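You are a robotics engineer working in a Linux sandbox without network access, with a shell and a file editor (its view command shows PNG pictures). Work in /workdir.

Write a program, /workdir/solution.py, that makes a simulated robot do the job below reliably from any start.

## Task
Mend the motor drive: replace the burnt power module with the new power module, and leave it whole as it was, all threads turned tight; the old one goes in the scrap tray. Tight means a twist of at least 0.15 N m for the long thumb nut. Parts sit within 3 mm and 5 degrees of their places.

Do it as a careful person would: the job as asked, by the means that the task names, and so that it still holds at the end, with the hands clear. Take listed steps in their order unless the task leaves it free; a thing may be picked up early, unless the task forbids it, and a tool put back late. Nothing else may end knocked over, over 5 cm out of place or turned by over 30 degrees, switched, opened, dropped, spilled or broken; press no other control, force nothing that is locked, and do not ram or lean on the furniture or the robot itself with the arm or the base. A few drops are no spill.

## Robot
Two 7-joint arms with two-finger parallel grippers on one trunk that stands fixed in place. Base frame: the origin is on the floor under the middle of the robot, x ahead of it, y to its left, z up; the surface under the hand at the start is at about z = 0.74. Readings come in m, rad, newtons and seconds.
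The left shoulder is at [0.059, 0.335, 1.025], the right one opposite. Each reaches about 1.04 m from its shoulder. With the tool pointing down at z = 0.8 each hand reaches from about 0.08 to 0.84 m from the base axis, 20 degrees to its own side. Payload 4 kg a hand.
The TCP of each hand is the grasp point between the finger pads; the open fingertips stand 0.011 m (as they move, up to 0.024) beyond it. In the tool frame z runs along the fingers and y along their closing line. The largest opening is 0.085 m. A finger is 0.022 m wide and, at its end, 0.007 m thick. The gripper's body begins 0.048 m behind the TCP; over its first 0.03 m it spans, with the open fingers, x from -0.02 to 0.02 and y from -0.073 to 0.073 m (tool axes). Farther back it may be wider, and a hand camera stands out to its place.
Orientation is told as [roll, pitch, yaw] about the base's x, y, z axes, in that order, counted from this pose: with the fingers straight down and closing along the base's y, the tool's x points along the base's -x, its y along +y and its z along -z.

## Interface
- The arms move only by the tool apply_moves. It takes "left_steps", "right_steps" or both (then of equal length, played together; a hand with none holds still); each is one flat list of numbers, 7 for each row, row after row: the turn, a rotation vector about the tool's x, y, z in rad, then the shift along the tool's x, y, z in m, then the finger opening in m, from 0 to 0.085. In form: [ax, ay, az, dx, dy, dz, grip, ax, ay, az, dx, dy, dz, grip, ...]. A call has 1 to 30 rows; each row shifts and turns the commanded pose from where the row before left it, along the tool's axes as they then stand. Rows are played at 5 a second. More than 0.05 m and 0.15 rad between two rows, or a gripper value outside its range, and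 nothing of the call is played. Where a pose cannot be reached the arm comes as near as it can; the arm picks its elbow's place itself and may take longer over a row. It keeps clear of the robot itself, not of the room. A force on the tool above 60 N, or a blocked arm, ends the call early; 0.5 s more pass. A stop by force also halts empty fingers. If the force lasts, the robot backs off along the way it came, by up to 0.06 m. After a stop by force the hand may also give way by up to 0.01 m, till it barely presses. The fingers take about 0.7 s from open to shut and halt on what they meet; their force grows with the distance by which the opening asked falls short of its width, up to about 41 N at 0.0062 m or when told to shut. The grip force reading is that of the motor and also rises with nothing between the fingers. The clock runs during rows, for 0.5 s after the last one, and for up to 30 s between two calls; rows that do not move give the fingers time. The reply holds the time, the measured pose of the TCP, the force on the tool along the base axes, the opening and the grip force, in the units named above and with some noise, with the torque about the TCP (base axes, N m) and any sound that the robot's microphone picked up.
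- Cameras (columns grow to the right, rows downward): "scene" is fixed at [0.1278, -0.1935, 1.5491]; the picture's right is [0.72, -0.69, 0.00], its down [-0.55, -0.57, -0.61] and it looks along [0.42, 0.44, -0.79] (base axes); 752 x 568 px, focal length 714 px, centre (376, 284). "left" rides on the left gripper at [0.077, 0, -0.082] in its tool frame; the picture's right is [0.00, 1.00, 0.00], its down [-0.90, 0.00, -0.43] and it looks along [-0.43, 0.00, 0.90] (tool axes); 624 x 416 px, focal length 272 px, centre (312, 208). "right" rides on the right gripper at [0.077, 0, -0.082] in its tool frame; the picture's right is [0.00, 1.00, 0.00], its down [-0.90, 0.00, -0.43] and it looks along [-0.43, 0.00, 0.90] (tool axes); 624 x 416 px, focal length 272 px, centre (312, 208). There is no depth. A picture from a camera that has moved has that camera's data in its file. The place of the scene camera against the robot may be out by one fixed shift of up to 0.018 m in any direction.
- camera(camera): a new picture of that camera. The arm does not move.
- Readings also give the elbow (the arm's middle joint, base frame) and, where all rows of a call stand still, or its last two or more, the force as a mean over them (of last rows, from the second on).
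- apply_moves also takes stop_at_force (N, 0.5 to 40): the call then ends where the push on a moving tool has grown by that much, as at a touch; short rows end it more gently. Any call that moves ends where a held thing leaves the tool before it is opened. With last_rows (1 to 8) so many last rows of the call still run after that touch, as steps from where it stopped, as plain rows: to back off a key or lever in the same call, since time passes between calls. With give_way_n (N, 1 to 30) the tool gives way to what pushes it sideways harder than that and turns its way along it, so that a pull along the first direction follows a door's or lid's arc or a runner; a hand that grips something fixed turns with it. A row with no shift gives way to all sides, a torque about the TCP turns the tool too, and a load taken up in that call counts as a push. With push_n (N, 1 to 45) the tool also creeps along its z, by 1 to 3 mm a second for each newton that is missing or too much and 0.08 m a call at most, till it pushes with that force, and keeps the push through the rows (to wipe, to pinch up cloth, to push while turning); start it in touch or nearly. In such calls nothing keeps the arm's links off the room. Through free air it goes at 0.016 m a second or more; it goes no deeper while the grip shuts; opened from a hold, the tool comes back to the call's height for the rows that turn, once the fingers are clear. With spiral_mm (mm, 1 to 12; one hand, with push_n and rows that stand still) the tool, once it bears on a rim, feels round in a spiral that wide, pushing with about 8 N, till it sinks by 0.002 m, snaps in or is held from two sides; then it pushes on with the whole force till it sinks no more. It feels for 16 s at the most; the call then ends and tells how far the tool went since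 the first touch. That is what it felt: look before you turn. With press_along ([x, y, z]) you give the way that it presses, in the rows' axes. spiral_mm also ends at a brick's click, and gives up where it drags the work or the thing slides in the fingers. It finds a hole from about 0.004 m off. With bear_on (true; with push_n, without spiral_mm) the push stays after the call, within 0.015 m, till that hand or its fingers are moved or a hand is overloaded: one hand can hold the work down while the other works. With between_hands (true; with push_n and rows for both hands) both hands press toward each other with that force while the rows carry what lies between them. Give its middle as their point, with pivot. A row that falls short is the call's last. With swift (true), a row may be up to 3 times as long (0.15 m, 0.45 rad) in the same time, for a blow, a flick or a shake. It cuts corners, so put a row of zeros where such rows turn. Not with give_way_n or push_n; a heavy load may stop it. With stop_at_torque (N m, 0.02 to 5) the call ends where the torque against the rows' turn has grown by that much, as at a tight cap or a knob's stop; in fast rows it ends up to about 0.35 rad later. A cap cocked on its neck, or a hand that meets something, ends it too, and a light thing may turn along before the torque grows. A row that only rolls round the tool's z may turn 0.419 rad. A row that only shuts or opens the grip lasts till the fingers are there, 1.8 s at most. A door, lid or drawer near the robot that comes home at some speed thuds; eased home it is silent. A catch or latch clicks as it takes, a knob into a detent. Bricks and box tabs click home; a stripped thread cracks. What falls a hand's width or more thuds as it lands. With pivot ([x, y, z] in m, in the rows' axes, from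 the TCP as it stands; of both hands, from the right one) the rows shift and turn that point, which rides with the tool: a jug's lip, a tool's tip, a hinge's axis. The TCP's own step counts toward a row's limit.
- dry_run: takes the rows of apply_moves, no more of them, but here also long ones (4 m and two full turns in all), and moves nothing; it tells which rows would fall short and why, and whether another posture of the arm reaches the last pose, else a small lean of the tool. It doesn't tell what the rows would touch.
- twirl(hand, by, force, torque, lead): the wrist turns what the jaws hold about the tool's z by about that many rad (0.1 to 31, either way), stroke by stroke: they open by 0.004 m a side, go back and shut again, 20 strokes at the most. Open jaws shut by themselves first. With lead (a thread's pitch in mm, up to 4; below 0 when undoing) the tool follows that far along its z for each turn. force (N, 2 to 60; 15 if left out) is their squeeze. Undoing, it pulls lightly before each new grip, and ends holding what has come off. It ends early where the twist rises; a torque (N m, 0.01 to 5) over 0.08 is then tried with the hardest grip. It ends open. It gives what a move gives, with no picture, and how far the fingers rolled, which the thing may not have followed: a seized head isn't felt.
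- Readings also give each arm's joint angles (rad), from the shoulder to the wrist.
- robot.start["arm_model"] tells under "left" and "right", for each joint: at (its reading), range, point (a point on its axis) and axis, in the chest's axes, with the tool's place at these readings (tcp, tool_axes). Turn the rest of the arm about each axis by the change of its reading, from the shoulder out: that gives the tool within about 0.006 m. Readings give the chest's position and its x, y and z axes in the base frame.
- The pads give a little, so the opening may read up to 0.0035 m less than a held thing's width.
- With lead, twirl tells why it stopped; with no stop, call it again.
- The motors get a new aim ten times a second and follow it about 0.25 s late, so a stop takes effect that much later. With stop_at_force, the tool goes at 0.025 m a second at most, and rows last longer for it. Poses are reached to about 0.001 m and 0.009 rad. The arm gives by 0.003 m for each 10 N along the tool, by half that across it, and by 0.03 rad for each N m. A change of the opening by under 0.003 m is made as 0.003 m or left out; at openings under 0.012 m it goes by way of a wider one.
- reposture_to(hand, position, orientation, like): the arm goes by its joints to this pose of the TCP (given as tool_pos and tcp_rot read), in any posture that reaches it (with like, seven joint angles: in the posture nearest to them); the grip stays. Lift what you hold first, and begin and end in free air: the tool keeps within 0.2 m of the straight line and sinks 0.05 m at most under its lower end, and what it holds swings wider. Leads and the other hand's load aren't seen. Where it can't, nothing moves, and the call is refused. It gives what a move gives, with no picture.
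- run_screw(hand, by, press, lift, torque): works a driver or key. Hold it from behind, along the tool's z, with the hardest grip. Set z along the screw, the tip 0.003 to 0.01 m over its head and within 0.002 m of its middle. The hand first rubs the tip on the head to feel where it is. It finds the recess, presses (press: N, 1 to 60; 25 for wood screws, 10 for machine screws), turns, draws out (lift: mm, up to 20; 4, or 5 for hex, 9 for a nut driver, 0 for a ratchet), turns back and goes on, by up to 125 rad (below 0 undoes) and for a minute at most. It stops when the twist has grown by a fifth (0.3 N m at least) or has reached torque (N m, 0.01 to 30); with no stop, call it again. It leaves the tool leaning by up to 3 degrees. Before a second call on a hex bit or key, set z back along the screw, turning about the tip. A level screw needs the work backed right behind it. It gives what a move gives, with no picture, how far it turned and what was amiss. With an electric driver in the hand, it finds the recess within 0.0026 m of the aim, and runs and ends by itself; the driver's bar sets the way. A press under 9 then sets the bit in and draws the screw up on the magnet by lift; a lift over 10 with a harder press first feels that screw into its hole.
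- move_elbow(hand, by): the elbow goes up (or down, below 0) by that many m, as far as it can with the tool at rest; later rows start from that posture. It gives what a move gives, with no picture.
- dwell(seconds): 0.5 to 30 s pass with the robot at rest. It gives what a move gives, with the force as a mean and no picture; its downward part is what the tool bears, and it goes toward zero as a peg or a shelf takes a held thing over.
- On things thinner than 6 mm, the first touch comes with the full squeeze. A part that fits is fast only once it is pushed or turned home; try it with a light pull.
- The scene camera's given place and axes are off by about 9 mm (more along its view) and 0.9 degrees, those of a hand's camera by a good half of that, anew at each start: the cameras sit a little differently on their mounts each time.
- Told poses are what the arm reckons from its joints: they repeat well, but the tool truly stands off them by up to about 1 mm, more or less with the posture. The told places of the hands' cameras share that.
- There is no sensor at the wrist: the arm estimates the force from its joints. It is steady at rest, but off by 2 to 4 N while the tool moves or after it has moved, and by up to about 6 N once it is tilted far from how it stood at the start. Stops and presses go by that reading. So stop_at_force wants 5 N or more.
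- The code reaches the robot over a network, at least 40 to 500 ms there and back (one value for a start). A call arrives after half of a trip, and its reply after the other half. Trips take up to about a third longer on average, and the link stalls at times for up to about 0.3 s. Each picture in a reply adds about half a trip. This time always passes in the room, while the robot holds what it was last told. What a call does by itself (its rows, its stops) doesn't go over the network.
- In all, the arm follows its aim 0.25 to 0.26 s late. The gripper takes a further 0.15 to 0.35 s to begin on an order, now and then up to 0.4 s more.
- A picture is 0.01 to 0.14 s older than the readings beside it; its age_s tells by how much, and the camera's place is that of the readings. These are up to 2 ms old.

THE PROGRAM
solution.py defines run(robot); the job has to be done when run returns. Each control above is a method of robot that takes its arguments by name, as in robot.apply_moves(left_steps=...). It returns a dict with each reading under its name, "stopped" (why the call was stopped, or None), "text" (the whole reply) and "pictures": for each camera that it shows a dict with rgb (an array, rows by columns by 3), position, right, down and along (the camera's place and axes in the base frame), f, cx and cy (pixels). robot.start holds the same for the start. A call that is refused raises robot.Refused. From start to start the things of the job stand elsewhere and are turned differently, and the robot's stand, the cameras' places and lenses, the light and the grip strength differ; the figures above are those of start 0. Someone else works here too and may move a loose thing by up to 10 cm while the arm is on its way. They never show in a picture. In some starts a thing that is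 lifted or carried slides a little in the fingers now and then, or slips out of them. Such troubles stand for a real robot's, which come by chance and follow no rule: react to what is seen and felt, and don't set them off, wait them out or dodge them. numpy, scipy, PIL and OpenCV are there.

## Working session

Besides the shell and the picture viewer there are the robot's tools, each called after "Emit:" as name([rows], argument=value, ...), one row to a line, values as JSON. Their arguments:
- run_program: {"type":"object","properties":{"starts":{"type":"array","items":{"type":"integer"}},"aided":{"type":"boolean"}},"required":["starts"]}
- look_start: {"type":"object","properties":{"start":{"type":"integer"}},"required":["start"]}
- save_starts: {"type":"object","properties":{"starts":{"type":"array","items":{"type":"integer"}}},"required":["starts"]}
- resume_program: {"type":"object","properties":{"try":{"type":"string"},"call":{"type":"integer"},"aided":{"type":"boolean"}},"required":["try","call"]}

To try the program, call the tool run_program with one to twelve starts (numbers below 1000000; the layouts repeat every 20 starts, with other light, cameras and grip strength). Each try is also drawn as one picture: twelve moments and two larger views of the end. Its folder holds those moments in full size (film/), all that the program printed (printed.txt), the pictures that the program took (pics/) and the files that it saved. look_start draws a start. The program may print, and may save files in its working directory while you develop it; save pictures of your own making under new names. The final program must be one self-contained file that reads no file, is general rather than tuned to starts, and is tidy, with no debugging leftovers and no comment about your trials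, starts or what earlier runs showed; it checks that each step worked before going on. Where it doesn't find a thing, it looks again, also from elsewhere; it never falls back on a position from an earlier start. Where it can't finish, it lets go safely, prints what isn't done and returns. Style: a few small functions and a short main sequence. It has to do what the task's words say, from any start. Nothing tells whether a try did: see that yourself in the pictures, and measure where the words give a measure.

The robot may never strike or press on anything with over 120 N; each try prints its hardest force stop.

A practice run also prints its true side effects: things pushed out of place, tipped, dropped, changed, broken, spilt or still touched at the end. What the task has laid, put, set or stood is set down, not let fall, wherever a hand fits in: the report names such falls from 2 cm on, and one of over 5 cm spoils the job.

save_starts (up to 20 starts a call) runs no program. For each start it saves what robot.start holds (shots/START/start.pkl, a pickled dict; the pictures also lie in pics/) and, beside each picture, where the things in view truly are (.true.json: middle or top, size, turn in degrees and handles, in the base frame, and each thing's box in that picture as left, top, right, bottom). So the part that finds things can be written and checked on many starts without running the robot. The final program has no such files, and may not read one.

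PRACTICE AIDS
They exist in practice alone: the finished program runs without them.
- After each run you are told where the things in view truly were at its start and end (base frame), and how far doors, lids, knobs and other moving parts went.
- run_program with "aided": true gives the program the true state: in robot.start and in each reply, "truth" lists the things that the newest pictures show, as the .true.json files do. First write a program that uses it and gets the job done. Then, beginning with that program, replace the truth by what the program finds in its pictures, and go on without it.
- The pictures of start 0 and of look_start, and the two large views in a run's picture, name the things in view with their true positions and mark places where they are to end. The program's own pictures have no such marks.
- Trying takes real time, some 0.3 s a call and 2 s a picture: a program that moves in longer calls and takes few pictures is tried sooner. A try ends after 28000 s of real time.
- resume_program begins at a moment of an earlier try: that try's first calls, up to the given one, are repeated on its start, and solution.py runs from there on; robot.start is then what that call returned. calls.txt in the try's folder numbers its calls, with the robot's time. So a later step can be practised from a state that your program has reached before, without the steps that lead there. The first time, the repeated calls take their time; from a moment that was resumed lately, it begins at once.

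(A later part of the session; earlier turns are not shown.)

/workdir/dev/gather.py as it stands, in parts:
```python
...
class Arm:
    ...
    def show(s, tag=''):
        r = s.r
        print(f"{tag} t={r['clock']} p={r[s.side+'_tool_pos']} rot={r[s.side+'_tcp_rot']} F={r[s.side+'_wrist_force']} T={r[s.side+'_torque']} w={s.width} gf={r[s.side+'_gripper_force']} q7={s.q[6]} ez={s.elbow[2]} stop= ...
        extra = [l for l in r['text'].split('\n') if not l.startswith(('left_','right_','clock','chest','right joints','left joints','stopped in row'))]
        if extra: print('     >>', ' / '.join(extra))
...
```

Emit:
run_program(starts=[0,2,3,4], aided=true)

```text
start 0: the program ran to its end; ended at 1394 s after 367 calls; force stops 0; side effects: none; picture: runs/012_start0/film.png
truly, at the start (base frame, m): motor drive base middle [0.484, 0.062, 0.764], turned -72.0 degrees; new power module middle [0.51, -0.106, 0.749], turned -88.0 degrees; module cooler middle [0.484, 0.062, 0.788], turned -72.0 degrees; long thumb nut middle [0.47, 0.104, 0.796], turned -72.0 degrees; long thumb nut middle [0.497, 0.02, 0.796], turned -72.0 degrees; burnt power module middle [0.484, 0.062, 0.764], turned -72.0 degrees; scrap top [0.484, 0.276, 0.744], turned -66.0 degrees; scrap tray middle [0.484, 0.276, 0.754], turned -66.0 degrees; yellow patch plug middle [0.623, -0.288, 0.746], turned -90.0 degrees; yellow patch lead middle [0.513, -0.312, 0.743]; yellow patch plug middle [0.623, -0.336, 0.746], turned -90.0 degrees; radio module middle [0.58, 0.475, 0.749], turned -90.0 degrees; red patch plug middle [0.623, -0.392, 0.746], turned -90.0 degrees; clip-in fan middle [0.65, 0.465, 0.749], turned -90.0 degrees; red patch lead middle [0.514, -0.416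, 0.743]; four-pole plug middle [0.575, 0.535, 0.751], turned -90.0 degrees
truly, at the end (base frame, m): motor drive base middle [0.532, 0.06, 0.764], turned -139.0 degrees; module cooler middle [0.531, 0.06, 0.788], turned -139.0 degrees; long thumb nut middle [0.565, 0.089, 0.797], turned 42.0 degrees; long thumb nut middle [0.498, 0.032, 0.796], turned -64.0 degrees; burnt power module middle [0.485, 0.275, 0.753], turned -66.0 degrees; scrap top [0.484, 0.276, 0.744], turned -66.0 degrees; red patch lead middle [0.514, -0.416, 0.743]; radio module middle [0.58, 0.475, 0.749], turned -90.0 degrees; four-pole plug middle [0.575, 0.535, 0.751], turned -90.0 degrees; yellow patch lead middle [0.513, -0.312, 0.743]; red patch plug middle [0.623, -0.44, 0.746], turned -90.0 degrees; scrap tray middle [0.484, 0.276, 0.754], turned -66.0 degrees; red patch plug middle [0.623, -0.392, 0.746], turned -90.0 degrees; three-pole plug middle [0.64, 0.535, 0.751], turned -90.0 degrees; clip-in fan middle [0.65, 0.465, 0.749], turned -90.0 degrees; yellow patch plug middle [0.623, -0.336, 0.746], turned -90.0 degrees
[118] Trying again: the scrap tray is not where it was.
[147] Trying again: the scrap tray is not where it was.
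[187] Trying again: the new power module is not where it was.
[353] Trying again: the motor drive is not where it was.

start 2: the program ran to its end; ended at 730 s after 324 calls; force stops 0; side effects: dr burnt is still touched; picture: runs/012_start2/film.png
truly, at the start (base frame, m): motor drive base middle [0.492, 0.054, 0.764], turned -99.0 degrees; new power module middle [0.477, -0.08, 0.749], turned -78.0 degrees; module cooler middle [0.492, 0.054, 0.788], turned -99.0 degrees; long thumb nut middle [0.499, 0.097, 0.796], turned -99.0 degrees; long thumb nut middle [0.485, 0.011, 0.796], turned -99.0 degrees; scrap top [0.465, 0.264, 0.744], turned -102.0 degrees; scrap tray middle [0.465, 0.264, 0.754], turned -102.0 degrees; radio module middle [0.48, 0.475, 0.749], turned -90.0 degrees; clip-in fan middle [0.55, 0.465, 0.749], turned -90.0 degrees; four-pole plug middle [0.475, 0.535, 0.751], turned -90.0 degrees; three-pole plug middle [0.54, 0.535, 0.751], turned -90.0 degrees; yellow patch plug middle [0.523, -0.288, 0.746], turned -90.0 degrees; yellow patch lead middle [0.413, -0.312, 0.743]; stub antenna middle [0.595, 0.557, 0.772], turned 90.0 degrees; yellow patch plug middle [0.523, -0.336, 0.746], turned -90.0 degrees; motor drive leaflet middle [0.795, 0.045, 0.873], turned -86.0 degrees
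truly, at the end (base frame, m): motor drive base middle [0.49, 0.055, 0.764], turned -99.0 degrees; new power module middle [0.477, -0.08, 0.749], turned -78.0 degrees; module cooler middle [0.315, -0.05, 0.754], turned -99.0 degrees; long thumb nut middle [0.37, 0.075, 0.757], turned 58.0 degrees; long thumb nut middle [0.609, 0.01, 0.757], turned 59.0 degrees; burnt power module middle [0.315, 0.17, 0.765], turned 79.0 degrees; scrap top [0.348, 0.186, 0.744], turned -101.0 degrees; scrap tray middle [0.348, 0.186, 0.754], turned -101.0 degrees; red patch lead middle [0.414, -0.416, 0.743]; green patch plug middle [0.523, -0.494, 0.746], turned -90.0 degrees; red patch plug middle [0.523, -0.44, 0.746], turned -90.0 degrees; red patch plug middle [0.523, -0.392, 0.746], turned -90.0 degrees; yellow patch plug middle [0.523, -0.336, 0.746], turned -90.0 degrees; yellow patch lead middle [0.413, -0.312, 0.743]; yellow patch plug middle [0.523, -0.288, 0.746], turned -90.0 degrees; radio module middle [0.48, 0.475, 0.749], turned -90.0 degrees
[116] Trying again: the scrap tray is not where it was.
[142] Trying again: the burnt power module does not go into its place.
[168] Trying again: the burnt power module does not go into its place.
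[194] Trying again: the burnt power module does not go into its place.
[220] Trying again: the burnt power module does not go into its place.
[246] Trying again: the burnt power module does not go into its place.
[272] Trying again: the burnt power module does not go into its place.
[298] Trying again: the burnt power module does not go into its place.
[298] Stopped: too much went wrong. Not done: scrap the burnt module; put in the new module; put back the cooler; put back a thumb nut; screw it down; put back a thumb nut; screw it down; tighten a thumb nut; tighten a thumb nut; tighten a thumb nut; tighten a thumb nut.
[324] Traceback (most recent call last):
  File "solution.py", line 874, in run
    try: _run(Proxy(robot))
         ~~~~^^^^^^^^^^^^^^
  File "solution.py", line 801, in run
    worker.let_go()
    ~~~~~~~~~~~~~^^
  File "solution.py", line 749, in let_go
    self.place(self.arm.load, None, self.spot_for(self.arm.load))
    ~~~~~~~~~~^^^^^^^^^^^^^^^^^^^^^^^^^^^^^^^^^^^^^^^^^^^^^^^^^^^
  File "solution.py", line 669, in place
    raise Mishap(f"the {part.name} does not go into its place")
<run_path>.Mishap: the burnt power module does not go into its place

start 3: the program ran to its end; ended at 998 s after 324 calls; force stops 0; side effects: none; picture: runs/012_start3/film.png
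truly, at the start (base frame, m): motor drive base middle [0.478, 0.075, 0.764], turned -62.0 degrees; new power module middle [0.449, -0.055, 0.749], turned -78.0 degrees; module cooler middle [0.478, 0.075, 0.788], turned -62.0 degrees; long thumb nut middle [0.457, 0.113, 0.796], turned -62.0 degrees; long thumb nut middle [0.499, 0.036, 0.796], turned -62.0 degrees; burnt power module middle [0.478, 0.075, 0.764], turned -62.0 degrees; scrap top [0.602, 0.302, 0.744], turned -112.0 degrees; yellow patch plug middle [0.622, -0.238, 0.746], turned -90.0 degrees; yellow patch lead middle [0.513, -0.262, 0.743]; yellow patch plug middle [0.622, -0.286, 0.746], turned -90.0 degrees; scrap tray middle [0.602, 0.302, 0.754], turned -112.0 degrees; red patch plug middle [0.622, -0.342, 0.746], turned -90.0 degrees; red patch lead middle [0.513, -0.366, 0.743]; radio module middle [0.581, 0.525, 0.749], turned -90.0 degrees; red patch plug middle [0.622, -0.39, 0.746], turned -90.0 degrees; clip-in fan middle [0.651, 0.515, 0.749], turned -90.0 degrees
truly, at the end (base frame, m): motor drive base middle [0.478, 0.075, 0.764], turned -61.0 degrees; new power module middle [0.449, -0.055, 0.749], turned -79.0 degrees; module cooler middle [0.571, -0.064, 0.754], turned -62.0 degrees; long thumb nut middle [0.37, 0.021, 0.757], turned 96.0 degrees; long thumb nut middle [0.4, 0.206, 0.757], turned 95.0 degrees; burnt power module middle [0.366, -0.065, 0.749], turned -112.0 degrees; scrap top [0.602, 0.302, 0.744], turned -112.0 degrees; red patch lead middle [0.513, -0.366, 0.743]; radio module middle [0.581, 0.525, 0.749], turned -90.0 degrees; four-pole plug middle [0.576, 0.585, 0.751], turned -90.0 degrees; green patch plug middle [0.623, -0.444, 0.746], turned -90.0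 degrees; red patch plug middle [0.622, -0.39, 0.746], turned -90.0 degrees; clip-in fan middle [0.651, 0.515, 0.749], turned -90.0 degrees; three-pole plug middle [0.641, 0.585, 0.751], turned -90.0 degrees; red patch plug middle [0.622, -0.342, 0.746], turned -90.0 degrees; yellow patch lead middle [0.513, -0.262, 0.743]
[127] Trying again: the scrap tray is not where it was.
[155] Trying again: the scrap tray is not where it was.
[184] Trying again: the scrap tray is not where it was.
[215] Trying again: the scrap tray is not where it was.
[244] Trying again: the scrap tray is not where it was.
[263] Trying again: the burnt power module is not where it was.
[281] Trying again: the scrap tray is not where it was.
[310] Trying again: the scrap tray is not where it was.
[310] Stopped: too much went wrong. Not done: scrap the burnt module; put in the new module; put back the cooler; put back a thumb nut; screw it down; put back a thumb nut; screw it down; tighten a thumb nut; tighten a thumb nut; tighten a thumb nut; tighten a thumb nut.

start 4: the program ran to its end; ended at 1212 s after 553 calls; force stops 0; side effects: none; picture: runs/012_start4/film.png
truly, at the start (base frame, m): motor drive base middle [0.444, -0.043, 0.764], turned -132.0 degrees; new power module middle [0.438, -0.188, 0.749], turned -99.0 degrees; module cooler middle [0.444, -0.043, 0.788], turned -132.0 degrees; long thumb nut middle [0.473, -0.01, 0.796], turned -132.0 degrees; long thumb nut middle [0.414, -0.075, 0.796], turned -132.0 degrees; burnt power module middle [0.444, -0.043, 0.764], turned -132.0 degrees; scrap top [0.442, 0.196, 0.744], turned -82.0 degrees; scrap tray middle [0.442, 0.196, 0.754], turned -82.0 degrees; radio module middle [0.53, 0.425,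 0.749], turned -90.0 degrees; clip-in fan middle [0.6, 0.415, 0.749], turned -90.0 degrees; yellow patch plug middle [0.573, -0.338, 0.746], turned -90.0 degrees; yellow patch lead middle [0.464, -0.362, 0.743]; motor drive leaflet middle [0.797, 0.053, 0.873], turned -85.0 degrees; yellow patch plug middle [0.573, -0.386, 0.746], turned -90.0 degrees; four-pole plug middle [0.525, 0.485, 0.751], turned -90.0 degrees; three-pole plug middle [0.59, 0.485, 0.751], turned -90.0 degrees
truly, at the end (base frame, m): motor drive base middle [0.442, -0.04, 0.764], turned -133.0 degrees; new power module middle [0.438, -0.188, 0.749], turned -99.0 degrees; module cooler middle [0.561, 0.079, 0.754], turned -135.0 degrees; long thumb nut middle [0.356, 0.045, 0.757], turned 25.0 degrees; long thumb nut middle [0.336, -0.15, 0.757], turned 26.0 degrees; burnt power module middle [0.606, -0.017, 0.749], turned -82.0 degrees; red patch lead middle [0.464, -0.466, 0.743]; yellow patch lead middle [0.464, -0.362, 0.743]; red patch plug middle [0.573, -0.49, 0.746], turned -90.0 degrees; red patch plug middle [0.573, -0.442, 0.746], turned -90.0 degrees; green patch plug middle [0.573, -0.544, 0.746], turned -90.0 degrees; yellow patch plug middle [0.573, -0.386, 0.746], turned -90.0 degrees; yellow patch plug middle [0.573, -0.338, 0.746], turned -90.0 degrees
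[119] Trying again: the cooler does not go into its place.
[149] Trying again: the cooler is not where it was.
[192] Trying again: the cooler does not go into its place.
[221] Trying again: the cooler does not go into its place.
[247] Trying again: the cooler does not go into its place.
[273] Trying again: the cooler does not go into its place.
[299] Trying again: the cooler is not where it was.
[340] Trying again: the scrap tray is not where it was.
[369] Trying again: the scrap tray is not where it was.
[399] Trying again: the scrap tray is not where it was.
[428] Trying again: the scrap tray is not where it was.
[455] Trying again: the scrap tray is not where it was.
[484] Trying again: the scrap tray is not where it was.
[513] Trying again: the scrap tray is not where it was.
[540] Trying again: the scrap tray is not where it was.
[540] Stopped: too much went wrong. Not done: scrap the burnt module; put in the new module; put back the cooler; put back a thumb nut; screw it down; put back a thumb nut; screw it down; tighten a thumb nut; tighten a thumb nut; tighten a thumb nut; tighten a thumb nut.
```

```bash
cd /workdir && cat > dev/show.sh <<'E'
#!/bin/bash
# show.sh run from to : compact log
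awk -v a=${2:-0} -v b=${3:-9999} '{n=$0; sub(/^\[ */,"",n); n=n+0; if(n>=a&&n<=b) print}' /workdir/runs/$1/dev.txt | grep -v "\] done" | sed -e 's/FAILED \([0-9.]*\) .*/FAILED \1/' -e 's/\(search .* False [0-9.]* [0-9.]*s\) .*/\1/' -e 's/  */ /g' -e 's/power module/pm/' -e 's/apply_moves/am/' -e 's/motor drive/drv/' -e 's/follow/f/' -e "s/{'by': //" -e "s/'force': //" -e "s/'torque': //" | cut -c1-${4:-190}
E
chmod +x dev/show.sh; dev/show.sh 012_start0 0 125
```

```text
[ 0 0.0] search drv True 0.60 1.7s err [ 4.9 -0.3 -0. ] yaw -0.2 tilt 0.0/0
[ 0 0.0] search scrap tray False 0.00 0.1s
[ 0 0.0] search new pm True 0.40 0.6s err [ 4.8 -2.4 0.5] yaw -0.4 tilt 0.0/0
[ 1 10.8] reposture_to right [0.4202, -0.4803, 1.0002] [-0.003, 0.0, 2.756] F [0.6, 0.0, 0.7] w 0.0852 q [-0.5 0.2 -0.1 1.7 0. 1.2 -0. ] 
[ 1 10.8] search scrap tray False 0.35 1.6s
[ 2 22.0] reposture_to left [0.4199, 0.4794, 0.9997] [-0.005, 0.0, -2.761] F [0.4, 0.6, 1.0] w 0.0852 q [-0.5 0.2 -0.1 1.7 0. 1.2 -0. ] 
[ 2 22.0] STEP <lambda> ['right']
[ 4 25.1] search scrap tray False 0.00 0.1s
[ 6 28.2] search scrap tray True 0.45 1.7s err [-2.1 0.2 0. ] yaw 179.6 tilt 0.0/0
[ 14 46.9] f drv 0.68 err [-0.2 -0.6 -0. ] yaw -0.0 tilt 0.0/0
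[ 14 46.9] f drv 0.69 err [-0.2 -0.6 -0. ] yaw 0.0 tilt 0.0/0
[ 14 46.9] f drv 0.59 err [-0.1 -0.8 -0. ] yaw -0.1 tilt 0.0/0
[ 14 46.9] f drv 0.68 err [-0.2 -0.6 -0. ] yaw -0.0 tilt 0.0/0
[ 16 53.5] mount [ 1.6 -1.3 3.6] [ 0.6 0. -0.4]
[ 16 53.5] STEP <lambda> ['left']
[ 17 57.7] reposture_to right [0.4201, -0.4799, 1.0004] [0.0, 0.002, 2.761] F [-1.2, -1.5, 1.5] w 0.0852 q [-0.5 0.2 -0.1 1.7 0. 1.2 -0. ] 
[ 25 75.4] f drv 0.62 err [ 0.2 -0.4 -0. ] yaw -0.1 tilt 0.0/0
[ 25 75.4] f drv 0.66 err [ 0.3 -0.5 -0. ] yaw -0.1 tilt 0.0/0
[ 25 75.4] f drv 0.69 err [ 0.1 -0.4 -0. ] yaw -0.2 tilt 0.0/0
[ 25 75.4] f drv 0.68 err [ 0.1 -0.5 -0. ] yaw -0.1 tilt 0.0/0
[ 27 82.7] mount [ 3.8 -1.7 -11.1] [-0.3 -0.4 0.2]
[ 27 82.7] STEP set_aside ['thumb nut']
[ 30 87.1] f drv 0.64 err [-0.3 -0.3 -0. ] yaw -0.2 tilt 0.0/0
[ 32 89.2] f drv 0.62 err [-0.1 -0.5 -0. ] yaw -0.1 tilt 0.0/0
[ 34 92.3] f drv 0.62 err [-0.1 -0.5 -0. ] yaw -0.1 tilt 0.0/0
[ 36 171.7] twirl left -16.0, 20.0, 0.6} [0.47, 0.1039, 0.8302] [-0.017, 0.003, -0.97] F [-1.0, 1.0, 0.3] w 0.0376 q [ 0.9 0.7 0.7 1.7 -0.5 0.9 -2.2] fingers rolled: -16.005 / strokes: 6
[ 37 171.7] f drv 0.63 err [ 0.5 -0.2 -0. ] yaw 0.1 tilt 0.0/0
[ 39 244.8] twirl left -16.0, 20.0, 0.6} [0.4689, 0.1042, 0.8296] [-0.01, -0.003, 0.073] F [-0.7, -0.6, -1.4] w 0.0376 q [ 1.1 0.8 0.9 1.8 -0.7 1. -3.1] fingers rolled: -13.614 / strokes: 5
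[ 40 244.8] f drv 0.62 err [-0.1 0.1 -0. ] yaw -0.7 tilt 0.0/0
[ 42 298.8] twirl left -16.0, 20.0, 0.6} [0.4692, 0.1046, 0.8335] [-0.009, 0.004, 0.071] F [-1.0, 0.4, 0.0] w 0.0248 q [ 1.1 0.8 1. 1.8 -0.8 1.1 -3. ] it has come off its thread and is still
[ 44 300.3] f thumb nut 0.57 err [ 0.2 -0.6 -0.5] tilt 1.0/0 held [ -0.2 0. -44.2] lean 0.6
[ 47 309.5] f thumb nut 0.56 err [ 0.3 0.3 -0.6] tilt 0.3/1 held [ 0.1 0.1 -44.7] lean 0.7
[ 49 312.1] f thumb nut 0.56 err [ 0. -0.3 -0.6] tilt 0.2/1 held [ 0.1 0.1 -44.6] lean 0.7
[ 50 315.6] am left [0.3749, 0.0107, 0.7843] [0.002, -0.014, 1.882] F [-0.4, 0.3, 2.8] w 0.0248 q [ 0.8 0.7 -0. 1.8 0. 0.6 0.4] stopped in row 9 (left hand): the force on the tool changed by
[ 51 315.6] f thumb nut 0.57 err [ 0.9 -0.1 -0.5] tilt 0.2/1 held [ -0.1 0.1 -44.4] lean 0.6
[ 54 319.3] f thumb nut 0.63 err [ 0.5 0.3 -1.2] tilt 0.5/0
[ 54 319.3] STEP set_aside ['thumb nut']
[ 58 324.6] f drv 0.62 err [ 0.4 0.2 -0. ] yaw -0.6 tilt 0.0/0
[ 60 326.6] f drv 0.62 err [ 0.1 0.3 -0. ] yaw -0.6 tilt 0.0/0
[ 62 329.7] f drv 0.58 err [ 0.5 0.2 -0. ] yaw -0.7 tilt 0.0/0
[ 64 394.2] twirl left -16.0, 20.0, 0.6} [0.497, 0.0205, 0.8285] [-0.009, 0.0, -0.377] F [-0.7, 0.1, 1.0] w 0.0376 q [ 1.1 0.9 0.8 1.5 -0.7 1.1 -2.9] fingers rolled: -13.439 / strokes: 5
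[ 65 394.2] f drv 0.64 err [ 0.5 0.1 -0. ] yaw -0.7 tilt 0.0/0
[ 67 467.6] twirl left -16.0, 20.0, 0.6} [0.497, 0.0204, 0.8308] [-0.007, -0.007, -0.377] F [-0.7, -0.1, 0.2] w 0.0376 q [ 1. 0.8 0.7 1.5 -0.6 1. -2.9] fingers rolled: -12.566 / strokes: 5
[ 68 467.6] f drv 0.63 err [ 0.5 0. -0. ] yaw -0.8 tilt 0.0/0
[ 70 537.6] twirl left -16.0, 20.0, 0.6} [0.4973, 0.0201, 0.8351] [-0.009, -0.007, -0.386] F [-0.3, 0.2, 1.0] w 0.0248 q [ 1. 0.8 0.7 1.5 -0.6 1. -2.9] it has come off its thread and is stil
[ 72 539.1] f thumb nut 0.57 err [0.1 0.3 0.1] tilt 0.8/0 held [ -0.6 0.1 -45.9] lean 1.0
[ 74 546.7] f thumb nut 0.51 err [ 0.8 -0.1 -0.5] tilt 0.2/1 held [ -0.5 0.1 -45.9] lean 1.0
[ 76 549.2] f thumb nut 0.55 err [ 0. -0.6 -0.9] tilt 0.1/1 held [ -0.6 0.1 -46. ] lean 1.1
[ 77 552.5] am left [0.4053, -0.0748, 0.7859] [0.0, -0.019, 1.895] F [-0.9, 1.0, 4.0] w 0.0248 q [ 0.7 0.8 -0.3 1.5 0.3 0.9 0.2] stopped in row 9 (left hand): the force on the tool changed b
[ 78 552.5] f thumb nut 0.56 err [ 0.2 -0.2 -0.3] tilt 0.1/1 held [ -0.7 0.1 -45.8] lean 1.1
[ 81 556.3] f thumb nut 0.63 err [-0.4 -0.4 -1.1] tilt 0.7/0
[ 81 556.3] STEP set_aside ['cooler']
[ 85 561.8] f drv 0.65 err [-0.1 -0.3 -0. ] yaw 0.1 tilt 0.0/0
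[ 87 564.0] f drv 0.65 err [ 0.1 -0.3 -0. ] yaw 0.0 tilt 0.0/0
[ 89 567.3] f drv 0.64 err [-0. -0.2 -0. ] yaw 0.0 tilt 0.0/0
[ 93 573.1] f cooler 0.49 err [ 0.2 0.4 -0.1] yaw 0.1 tilt 0.2/0 held [ -0.1 0.1 -26.6] lean 0.2
[ 95 576.8] f cooler 0.48 err [ 0.4 0.2 -0.2] yaw -0.4 tilt 0.2/0 held [ -0.1 0.1 -26.8] lean 0.0
[ 97 578.9] f cooler 0.47 err [0.4 0.1 0.4] yaw 0.1 tilt 0.2/0 held [ -0.1 0.1 -26.8] lean 0.1
[ 98 583.3] am left [0.371, 0.1855, 0.7671] [-0.003, -0.003, 1.881] F [-2.3, 0.8, 1.3] w 0.0439 q [ 0.3 0.6 -0.2 2.2 0.3 0.4 0.5] stopped in row 13 (left hand): the force on the tool changed
[ 99 583.3] f cooler 0.51 err [0.1 0.3 0.3] yaw 0.1 tilt 0.0/0 held [ -0.1 0.1 -26.7] lean 0.2
[102 586.8] f cooler 0.54 err [-0.1 0.3 -0.4] yaw 0.0 tilt 0.1/0
[102 586.8] STEP install ['burnt pm', 'scrap tray', '']
[106 592.6] f drv 0.64 err [-0. -0.4 -0. ] yaw 0.1 tilt 0.0/0
[108 594.9] f drv 0.62 err [ 0.3 -0.6 -0. ] yaw 0.0 tilt 0.0/0
[110 598.0] f drv 0.61 err [ 0. -0.3 -0. ] yaw 0.1 tilt 0.0/0
[114 603.9] f burnt pm 0.59 err [ 0.3 -0.4 0.3] yaw -0.1 tilt 0.3/0 held [ -0.1 0.2 -26.7] lean 0.1
[116 610.5] f burnt pm 0.59 err [0.1 0.8 0.6] yaw -0.4 tilt 0.4/0 held [ -0.2 0.2 -26.5] lean 0.3
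[116 610.5] f scrap tray 0.42 err [ 0.6 -0.7 0. ] yaw 179.8 tilt 0.0/0
[118 613.1] f burnt pm 0.59 err [0.9 0.8 0.6] yaw 0.2 tilt 0.6/0 held [ -0.1 0.4 -26.5] lean -0.4
[118 613.1] f scrap tray FAILED 0.33
[118 613.1] PRINT Trying again: the scrap tray is not where it was.
[120 615.6] f burnt pm 0.60 err [0.9 0.2 0.5] yaw 0.4 tilt 0.2/0 held [ -0. 0.4 -26.8] lean 0.1
[122 621.9] f burnt pm 0.61 err [ 0.2 -0.1 0.4] yaw -0.4 tilt 0.3/1 held [ -0.2 0.2 -26.5] lean 0.1
[124 624.3] f burnt pm 0.60 err [0. 0.5 1.6] yaw -0.5 tilt 0.5/0 held [ -0.3 0.2 -26.5] lean 0.2
[125 627.7] am left [0.3597, -0.1403, 0.7675] [-0.004, 0.003, -1.143] F [-0.5, 0.7, 0.8] w 0.0372 q [ 1.3 0.9 0.6 1.4 -0.6 0.9 -2.6] stopped in row 9 (left hand): the force on the tool chang
```

View /workdir/runs/012_start0/film.png

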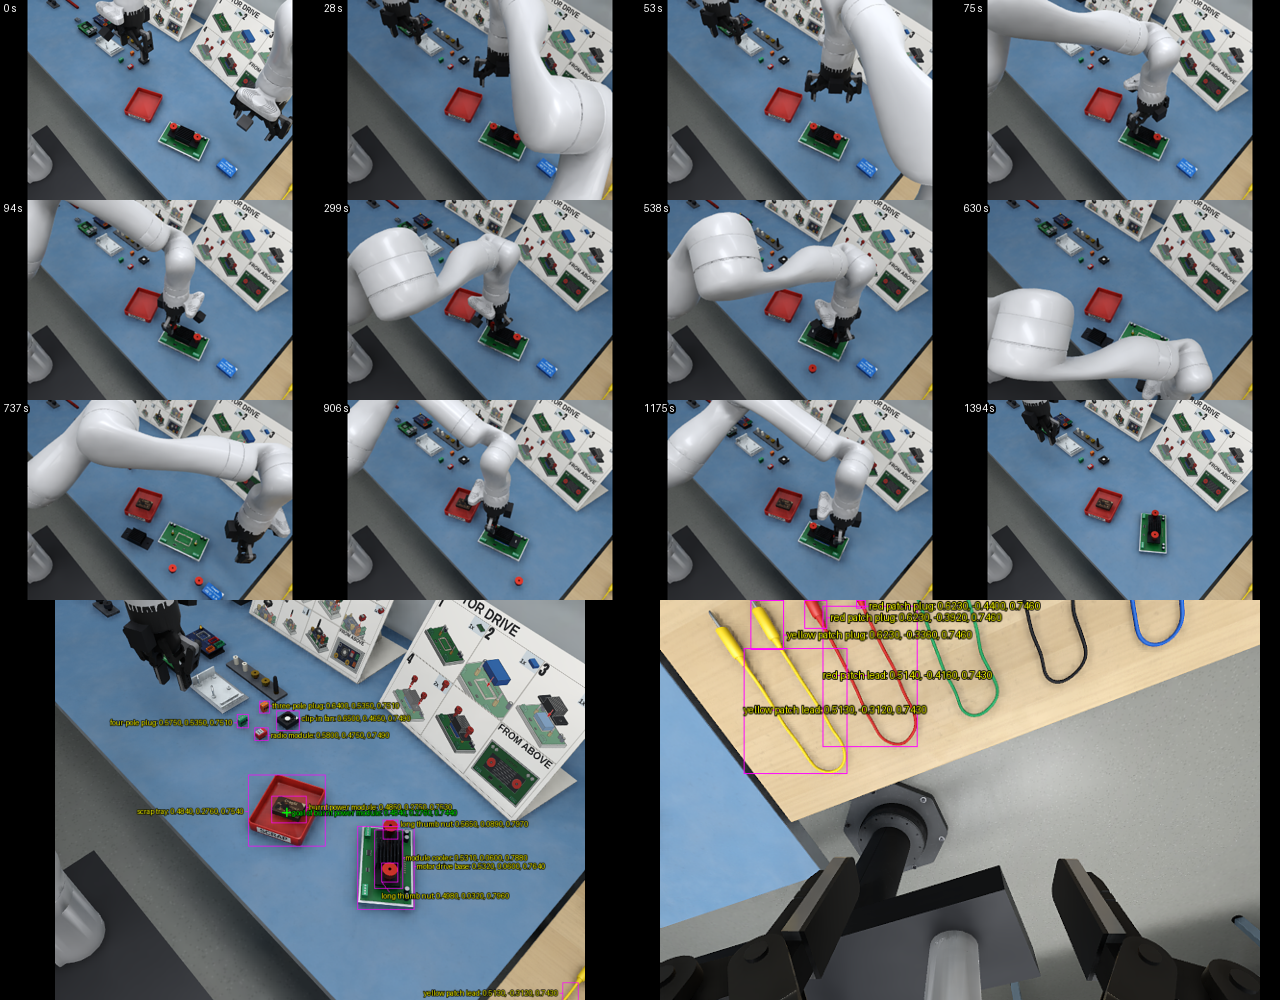

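```bash
cd /workdir && dev/show.sh 012_start0 180 400 230 | grep -v "f drv 0.6" | sed -e 's/stopped in row//' -e 's/(left hand): the force on the tool changed by.*//' 
```

```text
[181 720.5] f scrap tray 0.37 err [ 0.4 -0.7 0. ] yaw -0.3 tilt 0.0/0
[181 720.5] f burnt pm 0.62 err [-0.3 0.7 2.8] yaw -0.4 tilt 1.6/0
[181 720.5] STEP install ['new pm', 'drv', '']
[185 730.3] f new pm 0.47 err [ 0.5 -0.5 0.5] yaw -0.1 tilt 0.0/0
[187 732.5] f new pm FAILED 0.00
[187 732.5] PRINT Trying again: the new pm is not where it was.
[190 737.0] search new pm True 0.58 0.4s err [0.5 0.3 0.5] yaw -0.8 tilt 0.0/0
[193 741.4] f new pm 0.51 err [ 0.2 -0.2 0.5] yaw -0.3 tilt 0.0/0
[195 743.6] f new pm 0.54 err [ 0.1 -0. 0.5] yaw -0.3 tilt 0.0/0
[197 746.6] f new pm 0.57 err [ 0.1 -0.1 0.5] yaw -0.2 tilt 0.0/0
[201 751.9] f new pm 0.60 err [ 0.3 -0. 0.3] yaw -0.3 tilt 0.4/0 held [ -0.1 0.3 -26. ] lean 0.4
[203 755.9] f new pm 0.58 err [ 0.7 -1. 1.1] yaw -0.0 tilt 0.4/0 held [ -0.7 0.2 -25.4] lean 0.8
[205 758.2] f new pm 0.57 err [ 0.1 -0.4 1.2] yaw 0.0 tilt 0.2/1 held [ -0.7 0.2 -25.2] lean 0.7
[205 758.2] f drv 0.59 err [-0. -0.3 -0. ] yaw 0.1 tilt 0.0/0
[206 761.5] am left [0.4831, 0.0617, 0.7817] [-0.002, -0.016, 1.89] F [0.4, 0.6, 2.5] w 0.0367 q [ 0.5 0.8 -0.1 1.6 0.2 0.7 0.5]  8 
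[207 761.5] f new pm 0.58 err [ 0.4 -0.7 1.3] yaw 0.0 tilt 0.3/1 held [ -0.5 0.2 -25.4] lean 0.5
[210 765.2] f new pm 0.55 err [-0. -0.6 1.3] yaw 0.0 tilt 0.4/0
[210 765.2] STEP install ['cooler', 'drv', '']
[214 771.1] f cooler 0.54 err [ 0. 0. -0.] yaw 0.0 tilt 0.0/0
[216 773.2] f cooler 0.55 err [ 0.1 0.3 -0. ] yaw -0.0 tilt 0.0/0
[218 776.4] f cooler 0.52 err [-0.1 0.5 -0. ] yaw -0.0 tilt 0.0/0
[222 782.5] f cooler 0.49 err [ 0.4 -0.2 0.5] yaw 0.0 tilt 0.1/0 held [ 0.1 0.1 -26.4] lean -0.2
[224 786.1] f cooler 0.49 err [0.2 0.1 0.9] yaw -0.1 tilt 0.2/0 held [ 0.1 0.1 -26. ] lean 0.1
[226 788.2] f cooler 0.50 err [-0.1 0. 0.3] yaw -0.1 tilt 0.2/0 held [ 0.1 0.1 -26. ] lean 0.2
[227 792.6] am left [0.4832, 0.0616, 0.8003] [-0.003, 0.0, 1.887] F [-0.4, 1.0, 3.2] w 0.0439 q [ 0.5 0.7 -0.2 1.6 0.2 0.8 0.6]  14 
[228 792.6] f cooler 0.51 err [ 0.1 -0.2 -0.2] yaw -0.1 tilt 0.2/0 held [ 0.2 0.1 -26. ] lean 0.2
[231 796.4] f cooler 0.53 err [ 0.3 -0.3 -0.8] yaw -0.0 tilt 0.2/0
[231 796.4] STEP install ['thumb nut', 'drv', '']
[235 801.7] f thumb nut 0.65 err [ 0.7 -0.5 -0. ] tilt 0.2/0
[237 803.9] f thumb nut 0.62 err [ 0.5 -0.5 -0. ] tilt 0.2/0
[239 807.0] f thumb nut 0.61 err [ 0.6 -0.2 -0. ] tilt 0.2/0
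[243 812.9] f thumb nut 0.54 err [ 0.6 -0.4 -0.3] tilt 0.7/0 held [ 0.3 -0.1 -45.3] lean 1.1
[245 816.0] f thumb nut 0.55 err [ 0.1 0.4 -0.3] tilt 0.3/1 held [ 0.2 0. -45.1] lean 1.1
[247 818.1] f thumb nut 0.58 err [ 0.9 -0.2 -0.2] tilt 0.3/1 held [ 0.1 0.1 -45.1] lean 1.1
[249 820.2] f thumb nut 0.57 err [ 0.6 -0.2 -0.8] tilt 0.5/1 held [ 0.3 0.1 -45.2] lean 1.0
[251 822.3] f thumb nut 0.56 err [ 0.2 -0. -0.8] tilt 0.3/1 held [ 0.1 0.1 -45.1] lean 1.1
[253 827.2] am left [0.4695, 0.1033, 0.8293] [0.005, -0.015, 1.885] F [-0.9, -1.2, 0.0] w 0.0248 q [ 0.4 0.7 -0.2 1.7 0.2 0.8 0.6]  9 
[254 827.2] f thumb nut 0.53 err [ 0.2 -0.1 -0.3] tilt 0.6/0 held [ 0.1 0.1 -45.2] lean 1.4
[257 830.8] f thumb nut 0.55 err [ 0.1 -0.3 -0.5] tilt 0.9/0
[257 830.8] STEP run_down ['thumb nut']
[267 906.2] twirl left 16.0, 15.0, 0.25} [0.4695, 0.1039, 0.8281] [0.009, 0.007, -1.079] F [-0.1, -1.3, -0.6] w 0.0376 q [-0.1 0.9 -1. 1.7 0.9 1.1 3. ] fingers rolled: 15.533 / strokes: 6
[270 968.2] twirl left 16.0, 15.0, 0.25} [0.4699, 0.1047, 0.8292] [0.007, 0.011, -1.084] F [1.2, 0.1, 1.3] w 0.0376 q [-0.1 0.9 -1. 1.7 0.9 1.1 3. ] fingers rolled: 12.566 / strokes: 5
[273 1001.2] twirl left 4.9, 15.0, 0.25} [0.4708, 0.105, 0.8267] [0.01, 0.01, 0.293] F [-0.4, 0.6, 1.5] w 0.0376 q [ 0.1 0.8 -0.7 1.7 0.6 0.9 1.8] fingers rolled: 4.904 / strokes: 3
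[275 1002.5] f thumb nut 0.56 err [-0.4 0.2 -0. ] tilt 0.5/0
[275 1002.5] STEP install ['thumb nut', 'drv', '']
[279 1009.8] f thumb nut 0.64 err [ 0. -1. -0.] tilt 0.1/0
[281 1011.9] f thumb nut 0.63 err [-0.2 -0.9 -0. ] tilt 0.1/0
[283 1014.9] f thumb nut 0.61 err [-0.1 -1.2 -0. ] tilt 0.1/0
[287 1020.4] f thumb nut 0.57 err [ 0.6 -0.1 -0.6] tilt 0.7/0 held [ 0.3 0.2 -45.3] lean 0.7
[289 1023.6] f thumb nut 0.53 err [ 0.6 -1.3 0.1] tilt 0.2/1 held [ -0.8 0.3 -43.9] lean 0.8
[291 1025.6] f thumb nut 0.51 err [ 0.6 -0.8 0.4] tilt 0.2/1 held [ -0.7 0.3 -44.1] lean 0.8
[293 1027.6] f thumb nut 0.50 err [ 0. -1.5 0.2] tilt 0.3/1 held [ -0.5 0.3 -44.1] lean 0.6
[295 1029.7] f thumb nut 0.53 err [ 0.3 -0.9 0.2] tilt 0.1/1 held [ -0.5 0.3 -44.1] lean 0.5
[297 1034.4] am left [0.4972, 0.0207, 0.8293] [-0.006, -0.009, 1.878] F [-0.5, 0.5, 3.4] w 0.0248 q [ 0.4 0.8 -0.3 1.5 0.3 0.9 0.4]  8 
[298 1034.4] f thumb nut 0.50 err [ 0.5 -0.4 0.8] tilt 0.3/0 held [ -0.6 0.3 -44.1] lean 0.7
[301 1038.1] f thumb nut 0.59 err [ 0.4 -0.6 1.1] tilt 0.4/0
[301 1038.1] STEP run_down ['thumb nut']
[311 1113.2] twirl left 16.0, 15.0, 0.25} [0.4978, 0.0213, 0.8282] [0.014, -0.005, -0.909] F [1.1, 0.1, 0.7] w 0.0376 q [ 0.1 1. -0.9 1.5 0.8 1.1 2.8] fingers rolled: 15.359 / strokes: 6
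[314 1174.8] twirl left 16.0, 15.0, 0.25} [0.4983, 0.0216, 0.827] [0.003, 0.01, -0.916] F [-0.4, 0.4, 1.4] w 0.0376 q [ 0.1 1. -0.9 1.4 0.8 1.1 2.9] fingers rolled: 12.566 / strokes: 5
[317 1208.0] twirl left 5.07, 15.0, 0.25} [0.499, 0.0218, 0.8278] [0.002, -0.012, 0.276] F [-0.2, -2.8, 1.1] w 0.0376 q [ 0.3 0.9 -0.7 1.5 0.6 1. 1.8] fingers rolled: 5.079 / strokes: 3
[319 1209.2] f thumb nut 0.57 err [-0.3 -0.2 -0.3] tilt 0.5/0
[319 1209.2] STEP tighten ['thumb nut']
[327 1221.5] f drv 0.59 err [ 0.7 0.1 -0. ] yaw -0.5 tilt 0.0/0
[329 1265.4] twirl left 12.0, 30.0, 0.25} [0.4992, 0.0218, 0.8295] [-0.004, -0.007, 1.697] F [0.1, -1.7, 0.3] w 0.0376 q [ 0.4 0.8 -0.3 1.5 0.3 0.9 0.6] the twist at the wrist rose to the torque asked for fingers rolled: 6.161 / s
[329 1265.4] STEP tighten ['thumb nut']
[339 1312.7] twirl left 12.0, 30.0, 0.25} [0.4709, 0.1052, 0.8285] [0.004, -0.004, 0.941] F [-0.7, 0.4, 1.1] w 0.0372 q [ 0.2 0.7 -0.5 1.7 0.5 0.8 1.3] the twist at the wrist rose to the torque asked for fingers rolled: 4.102 / st
[339 1312.7] STEP tighten ['thumb nut']
[343 1318.0] f drv 0.59 err [ 0.5 -0.5 -0. ] yaw -0.3 tilt 0.0/0
[345 1320.1] f drv 0.59 err [ 0.3 -0.8 -0. ] yaw -0.3 tilt 0.0/0
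[347 1323.3] f drv 0.59 err [ 0.4 -0.5 -0. ] yaw -0.3 tilt 0.0/0
[349 1352.6] twirl left 12.0, 30.0, 0.25} [0.4973, 0.0315, 0.8286] [0.007, -0.004, 0.853] F [-0.1, 0.4, 0.0] w 0.0364 q [ 0.3 0.8 -0.6 1.5 0.5 1. 1.3] the twist at the wrist rose to the torque asked for fingers rolled: 1.99 / stro
[349 1352.6] STEP tighten ['thumb nut']
[353 1358.2] f drv FAILED 0.04
[353 1358.2] PRINT Trying again: the drv is not where it was.
[355 1361.2] search drv True 0.66 1.2s err [ 0. -0.3 0. ] yaw -0.7 tilt 0.0/0
[358 1367.2] f drv 0.59 err [-0.1 0.3 0. ] yaw -0.7 tilt 0.0/0
[360 1369.2] f drv 0.59 err [-0.4 0. 0. ] yaw -0.7 tilt 0.0/0
[364 1387.7] twirl left 12.0, 30.0, 0.25} [0.565, 0.0887, 0.8296] [-0.009, -0.002, -2.793] F [-0.8, 0.4, 0.5] w 0.036 q [ 0.5 0.8 0.1 1.4 -0.1 1. -0.7] the twist at the wrist rose to the torque asked for fingers rolled: 0.192 / st
[367 1394.2] reposture_to left [0.4197, 0.4804, 1.0] [0.002, 0.0, -2.757] F [1.4, -0.5, 0.6] w 0.036 q [-0.5 0.2 -0.1 1.7 0. 1.2 -0. ] 
[367 1394.2] END cpu 44.229542859
```

```bash
cd /workdir && ls runs; for r in 008 009; do echo == $r; cut -c1-220 runs/${r}_start0/printed.txt | head -60; done
```

```text
002_start0
003_start0
004_start0
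005_start0
006_start0
007_start0
008_start0
009_start0
010_start1
010_start10
010_start2
010_start3
010_start4
010_start5
010_start6
010_start7
010_start8
010_start9
011_start0
011_start2
011_start4
011_start9
012_start0
012_start2
012_start3
012_start4
== 008
start t=771.6 p=[0.5012, 0.0188, 0.8262] rot=[-0.009, -0.007, 0.538] F=[-1.3, -3.1, -0.5] T=[0.53, -0.45, 0.08] w=0.0376 gf=0.1 q7=-2.848 ez=1.2881 stop=
above t=781.9 p=[0.3599, 0.0291, 0.8606] rot=[-0.005, 0.0, -1.202] F=[0.4, -0.8, 0.9] T=[0.1, -0.18, 0.14] w=0.0456 gf=0.1 q7=0.754 ez=1.363 stop=
elbow t=783.2 p=[0.3604, 0.0292, 0.8602] rot=[-0.007, 0.0, -1.206] F=[0.2, -0.5, 0.6] T=[0.0, -0.22, 0.13] w=0.0456 gf=0.1 q7=0.824 ez=1.368 stop=
     >> right hand out of reach, approached as far as the arm can: row 1
[0.627, 0.623, -0.375, 1.688, 0.274, 0.888, 0.824]
over t=791.8 p=[0.4699, 0.101, 0.8376] rot=[-0.005, 0.0, -1.206] F=[-0.4, -1.3, 0.3] T=[0.23, -0.25, -0.09] w=0.0244 gf=40.8 q7=0.929 ez=1.288 stop=
   truth: motor  [0.485, 0.059, 0.764] y-69.0 t0 | module [0.486, 0.059, 0.788] y-68.0 t0 | long t [0.47, 0.1, 0.81] y-79.0 t0 | long t [0.501, 0.018, 0.797] y-157.0 t0
touch t=795.0 p=[0.4696, 0.1012, 0.8289] rot=[-0.007, 0.0, -1.206] F=[0.5, -0.2, 0.2] T=[-0.1, 0.12, 0.09] w=0.0244 gf=41.0 q7=0.927 ez=1.2839 stop=stopped in row 9 (right hand): the force on the tool changed
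   truth: motor  [0.485, 0.059, 0.764] y-69.0 t0 | module [0.486, 0.059, 0.788] y-68.0 t0 | long t [0.47, 0.101, 0.801] y-79.0 t0 | long t [0.501, 0.018, 0.797] y-157.0 t0
turn t=801.4 p=[0.4693, 0.1007, 0.8284] rot=[0.0, 0.007, 1.082] F=[0.5, -1.5, 2.3] T=[0.06, -0.06, 0.08] w=0.0244 gf=40.4 q7=-2.321 ez=1.2242 stop=
   truth: motor  [0.485, 0.06, 0.764] y-69.0 t0 | module [0.486, 0.059, 0.788] y-68.0 t0 | long t [0.469, 0.101, 0.801] y51.0 t0 | long t [0.501, 0.019, 0.797] y-157.0 t0
turn t=814.8 p=[0.4692, 0.1013, 0.8268] rot=[0.004, 0.002, 1.072] F=[0.0, -1.9, -0.4] T=[0.26, -0.43, 0.06] w=0.0232 gf=40.5 q7=-2.311 ez=1.2189 stop=
turn t=828.1 p=[0.4694, 0.1009, 0.8264] rot=[0.002, 0.0, 1.074] F=[-1.4, -3.1, 1.5] T=[0.41, -0.37, 0.07] w=0.0232 gf=40.6 q7=-2.321 ez=1.2241 stop=
turn t=839.8 p=[0.4703, 0.1016, 0.8253] rot=[0.0, 0.0, 1.078] F=[2.2, -1.6, -1.0] T=[0.28, -0.17, 0.17] w=0.0232 gf=40.9 q7=-2.33 ez=1.2281 stop=
   truth: motor  [0.485, 0.06, 0.764] y-70.0 t0 | module [0.486, 0.06, 0.788] y-70.0 t0 | long t [0.47, 0.101, 0.799] y83.0 t0 | long t [0.5, 0.018, 0.797] y-159.0 t0
turn t=849.1 p=[0.4699, 0.102, 0.825] rot=[0.002, -0.003, -2.126] F=[-3.4, -0.2, -2.3] T=[-0.21, -0.6, 0.09] w=0.0232 gf=41.3 q7=0.042 ez=1.2869 stop=stopped in row 4 (right hand): the torque grew by the amount
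   truth: motor  [0.484, 0.059, 0.764] y-71.0 t0 | module [0.485, 0.059, 0.788] y-71.0 t0 | long t [0.469, 0.101, 0.799] y35.0 t0 | long t [0.498, 0.018, 0.797] y-159.0 t0
open yaw -1.325 Tz 0.13 0.12 Fz -0.9
shut yaw -1.323 Tz 0.09 0.09 Fz -1.0
step yaw -1.381 Tz 0.14 0.14 Fz -0.6
step yaw -1.44 Tz 0.1 0.09 Fz -0.8
   truth: motor  [0.485, 0.06, 0.764] y-72.0 t0 | module [0.486, 0.061, 0.788] y-72.0 t0 | long t [0.471, 0.102, 0.799] y28.0 t0 | long t [0.499, 0.018, 0.797] y-160.0 t0
step yaw -1.504 Tz -0.07 -0.06 Fz -1.0
step yaw -1.565 Tz 0.09 0.07 Fz -0.2
   truth: motor  [0.485, 0.06, 0.764] y-72.0 t0 | module [0.486, 0.061, 0.788] y-72.0 t0 | long t [0.471, 0.102, 0.799] y21.0 t0 | long t [0.499, 0.018, 0.797] y-160.0 t0
step yaw -1.621 Tz 0.16 0.18 Fz 0.4
step yaw -1.677 Tz 0.04 0.03 Fz -1.2
   truth: motor  [0.485, 0.06, 0.764] y-72.0 t0 | module [0.486, 0.061, 0.788] y-72.0 t0 | long t [0.471, 0.102, 0.799] y15.0 t0 | long t [0.499, 0.018, 0.797] y-160.0 t0
step yaw -1.737 Tz -0.15 -0.16 Fz -0.8
step yaw -1.801 Tz 0.09 0.04 Fz -0.6
   truth: motor  [0.485, 0.06, 0.764] y-72.0 t0 | module [0.485, 0.059, 0.788] y-71.0 t0 | long t [0.471, 0.102, 0.799] y8.0 t0 | long t [0.499, 0.018, 0.797] y-160.0 t0
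== 009
twirl t=993.1 p=[0.4708, 0.1022, 0.8296] rot=[0.014, 0.002, 0.668] F=[-0.8, -2.2, -0.7] T=[0.38, -0.1, 0.13] w=0.0372 gf=0.1 q7=-2.946 ez=1.2771 stop=
     >> fingers rolled: 16.93 / strokes: 6
base -71.0 cool 0.788 nuts [(0.797, 186.0), (0.797, 271.0)]
twirl t=1034.0 p=[0.4702, 0.1031, 0.8294] rot=[-0.016, -0.004, 2.698] F=[-1.8, -0.3, 0.7] T=[-0.03, -0.49, 0.1] w=0.0364 gf=0.1 q7=-1.182 ez=1.297 stop=the twist at the wrist rose to the torque asked for
     >> fingers rolled: 4.904 / strokes: 4 / stopped: the twist at the wrist rose to the torque asked for
base -72.0 cool 0.788 nuts [(0.796, 249.0), (0.797, 272.0)]
twirl t=1076.2 p=[0.4987, 0.0192, 0.8287] rot=[0.0, 0.003, -2.955] F=[-1.7, -1.2, -0.4] T=[0.12, -0.27, -0.08] w=0.0376 gf=0.0 q7=-0.494 ez=1.3181 stop=the twist at the wrist rose to the torque asked for
     >> fingers rolled: 4.765 / strokes: 4 / stopped: the twist at the wrist rose to the torque asked for
base -72.0 cool 0.788 nuts [(0.796, 249.0), (0.797, 356.0)]
free -0.798 0.08 0.0 base -72.0 cool 0.788 nuts [(0.796, 249.0), (0.797, 356.0)]
free -0.901 0.04 1.1 base -72.0 cool 0.788 nuts [(0.796, 249.0), (0.797, 356.0)]
free -0.986 0.53 1.5 base -73.0 cool 0.788 nuts [(0.796, 249.0), (0.797, 355.0)]
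free -1.079 0.6 0.3 base -76.0 cool 0.788 nuts [(0.796, 249.0), (0.797, 355.0)]
free -1.185 0.31 -0.6 base -82.0 cool 0.788 nuts [(0.796, 249.0), (0.797, 355.0)]
free -1.29 0.38 -0.3 base -87.0 cool 0.788 nuts [(0.796, 249.0), (0.797, 355.0)]
push -1.384 0.8272 0.56 0.49 18.9 base -87.0 cool 0.788 nuts [(0.796, 249.0), (0.797, 355.0)] False
push -1.489 0.8261 0.38 0.34 19.9 base -87.0 cool 0.788 nuts [(0.796, 249.0), (0.797, 355.0)] False
push -1.59 0.8248 0.22 0.17 19.1 base -87.0 cool 0.788 nuts [(0.796, 249.0), (0.797, 355.0)] False
push -1.691 0.8235 0.24 0.19 19.1 base -87.0 cool 0.788 nuts [(0.796, 249.0), (0.797, 355.0)] False
push -1.797 0.8221 -0.03 -0.02 19.8 base -87.0 cool 0.788 nuts [(0.796, 249.0), (0.797, 355.0)] False
push -1.901 0.8203 -0.16 -0.16 18.9 base -87.0 cool 0.788 nuts [(0.796, 249.0), (0.797, 356.0)] False
push -1.988 0.8197 0.33 0.33 19.4 base -87.0 cool 0.787 nuts [(0.796, 249.0), (0.796, 355.0)] False
push -2.072 0.8193 1.01 0.97 20.6 base -87.0 cool 0.787 nuts [(0.796, 249.0), (0.796, 355.0)] False
push -2.175 0.8193 1.01 0.91 19.8 base -87.0 cool 0.787 nuts [(0.796, 249.0), (0.796, 355.0)] False
push -2.274 0.8192 0.88 0.78 20.0 base -87.0 cool 0.787 nuts [(0.796, 249.0), (0.796, 355.0)] False
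push -2.377 0.8191 0.63 0.58 21.0 base -87.0 cool 0.787 nuts [(0.796, 249.0), (0.796, 355.0)] False
push -2.476 0.8192 0.62 0.54 21.0 base -87.0 cool 0.787 nuts [(0.796, 249.0), (0.796, 355.0)] False
```

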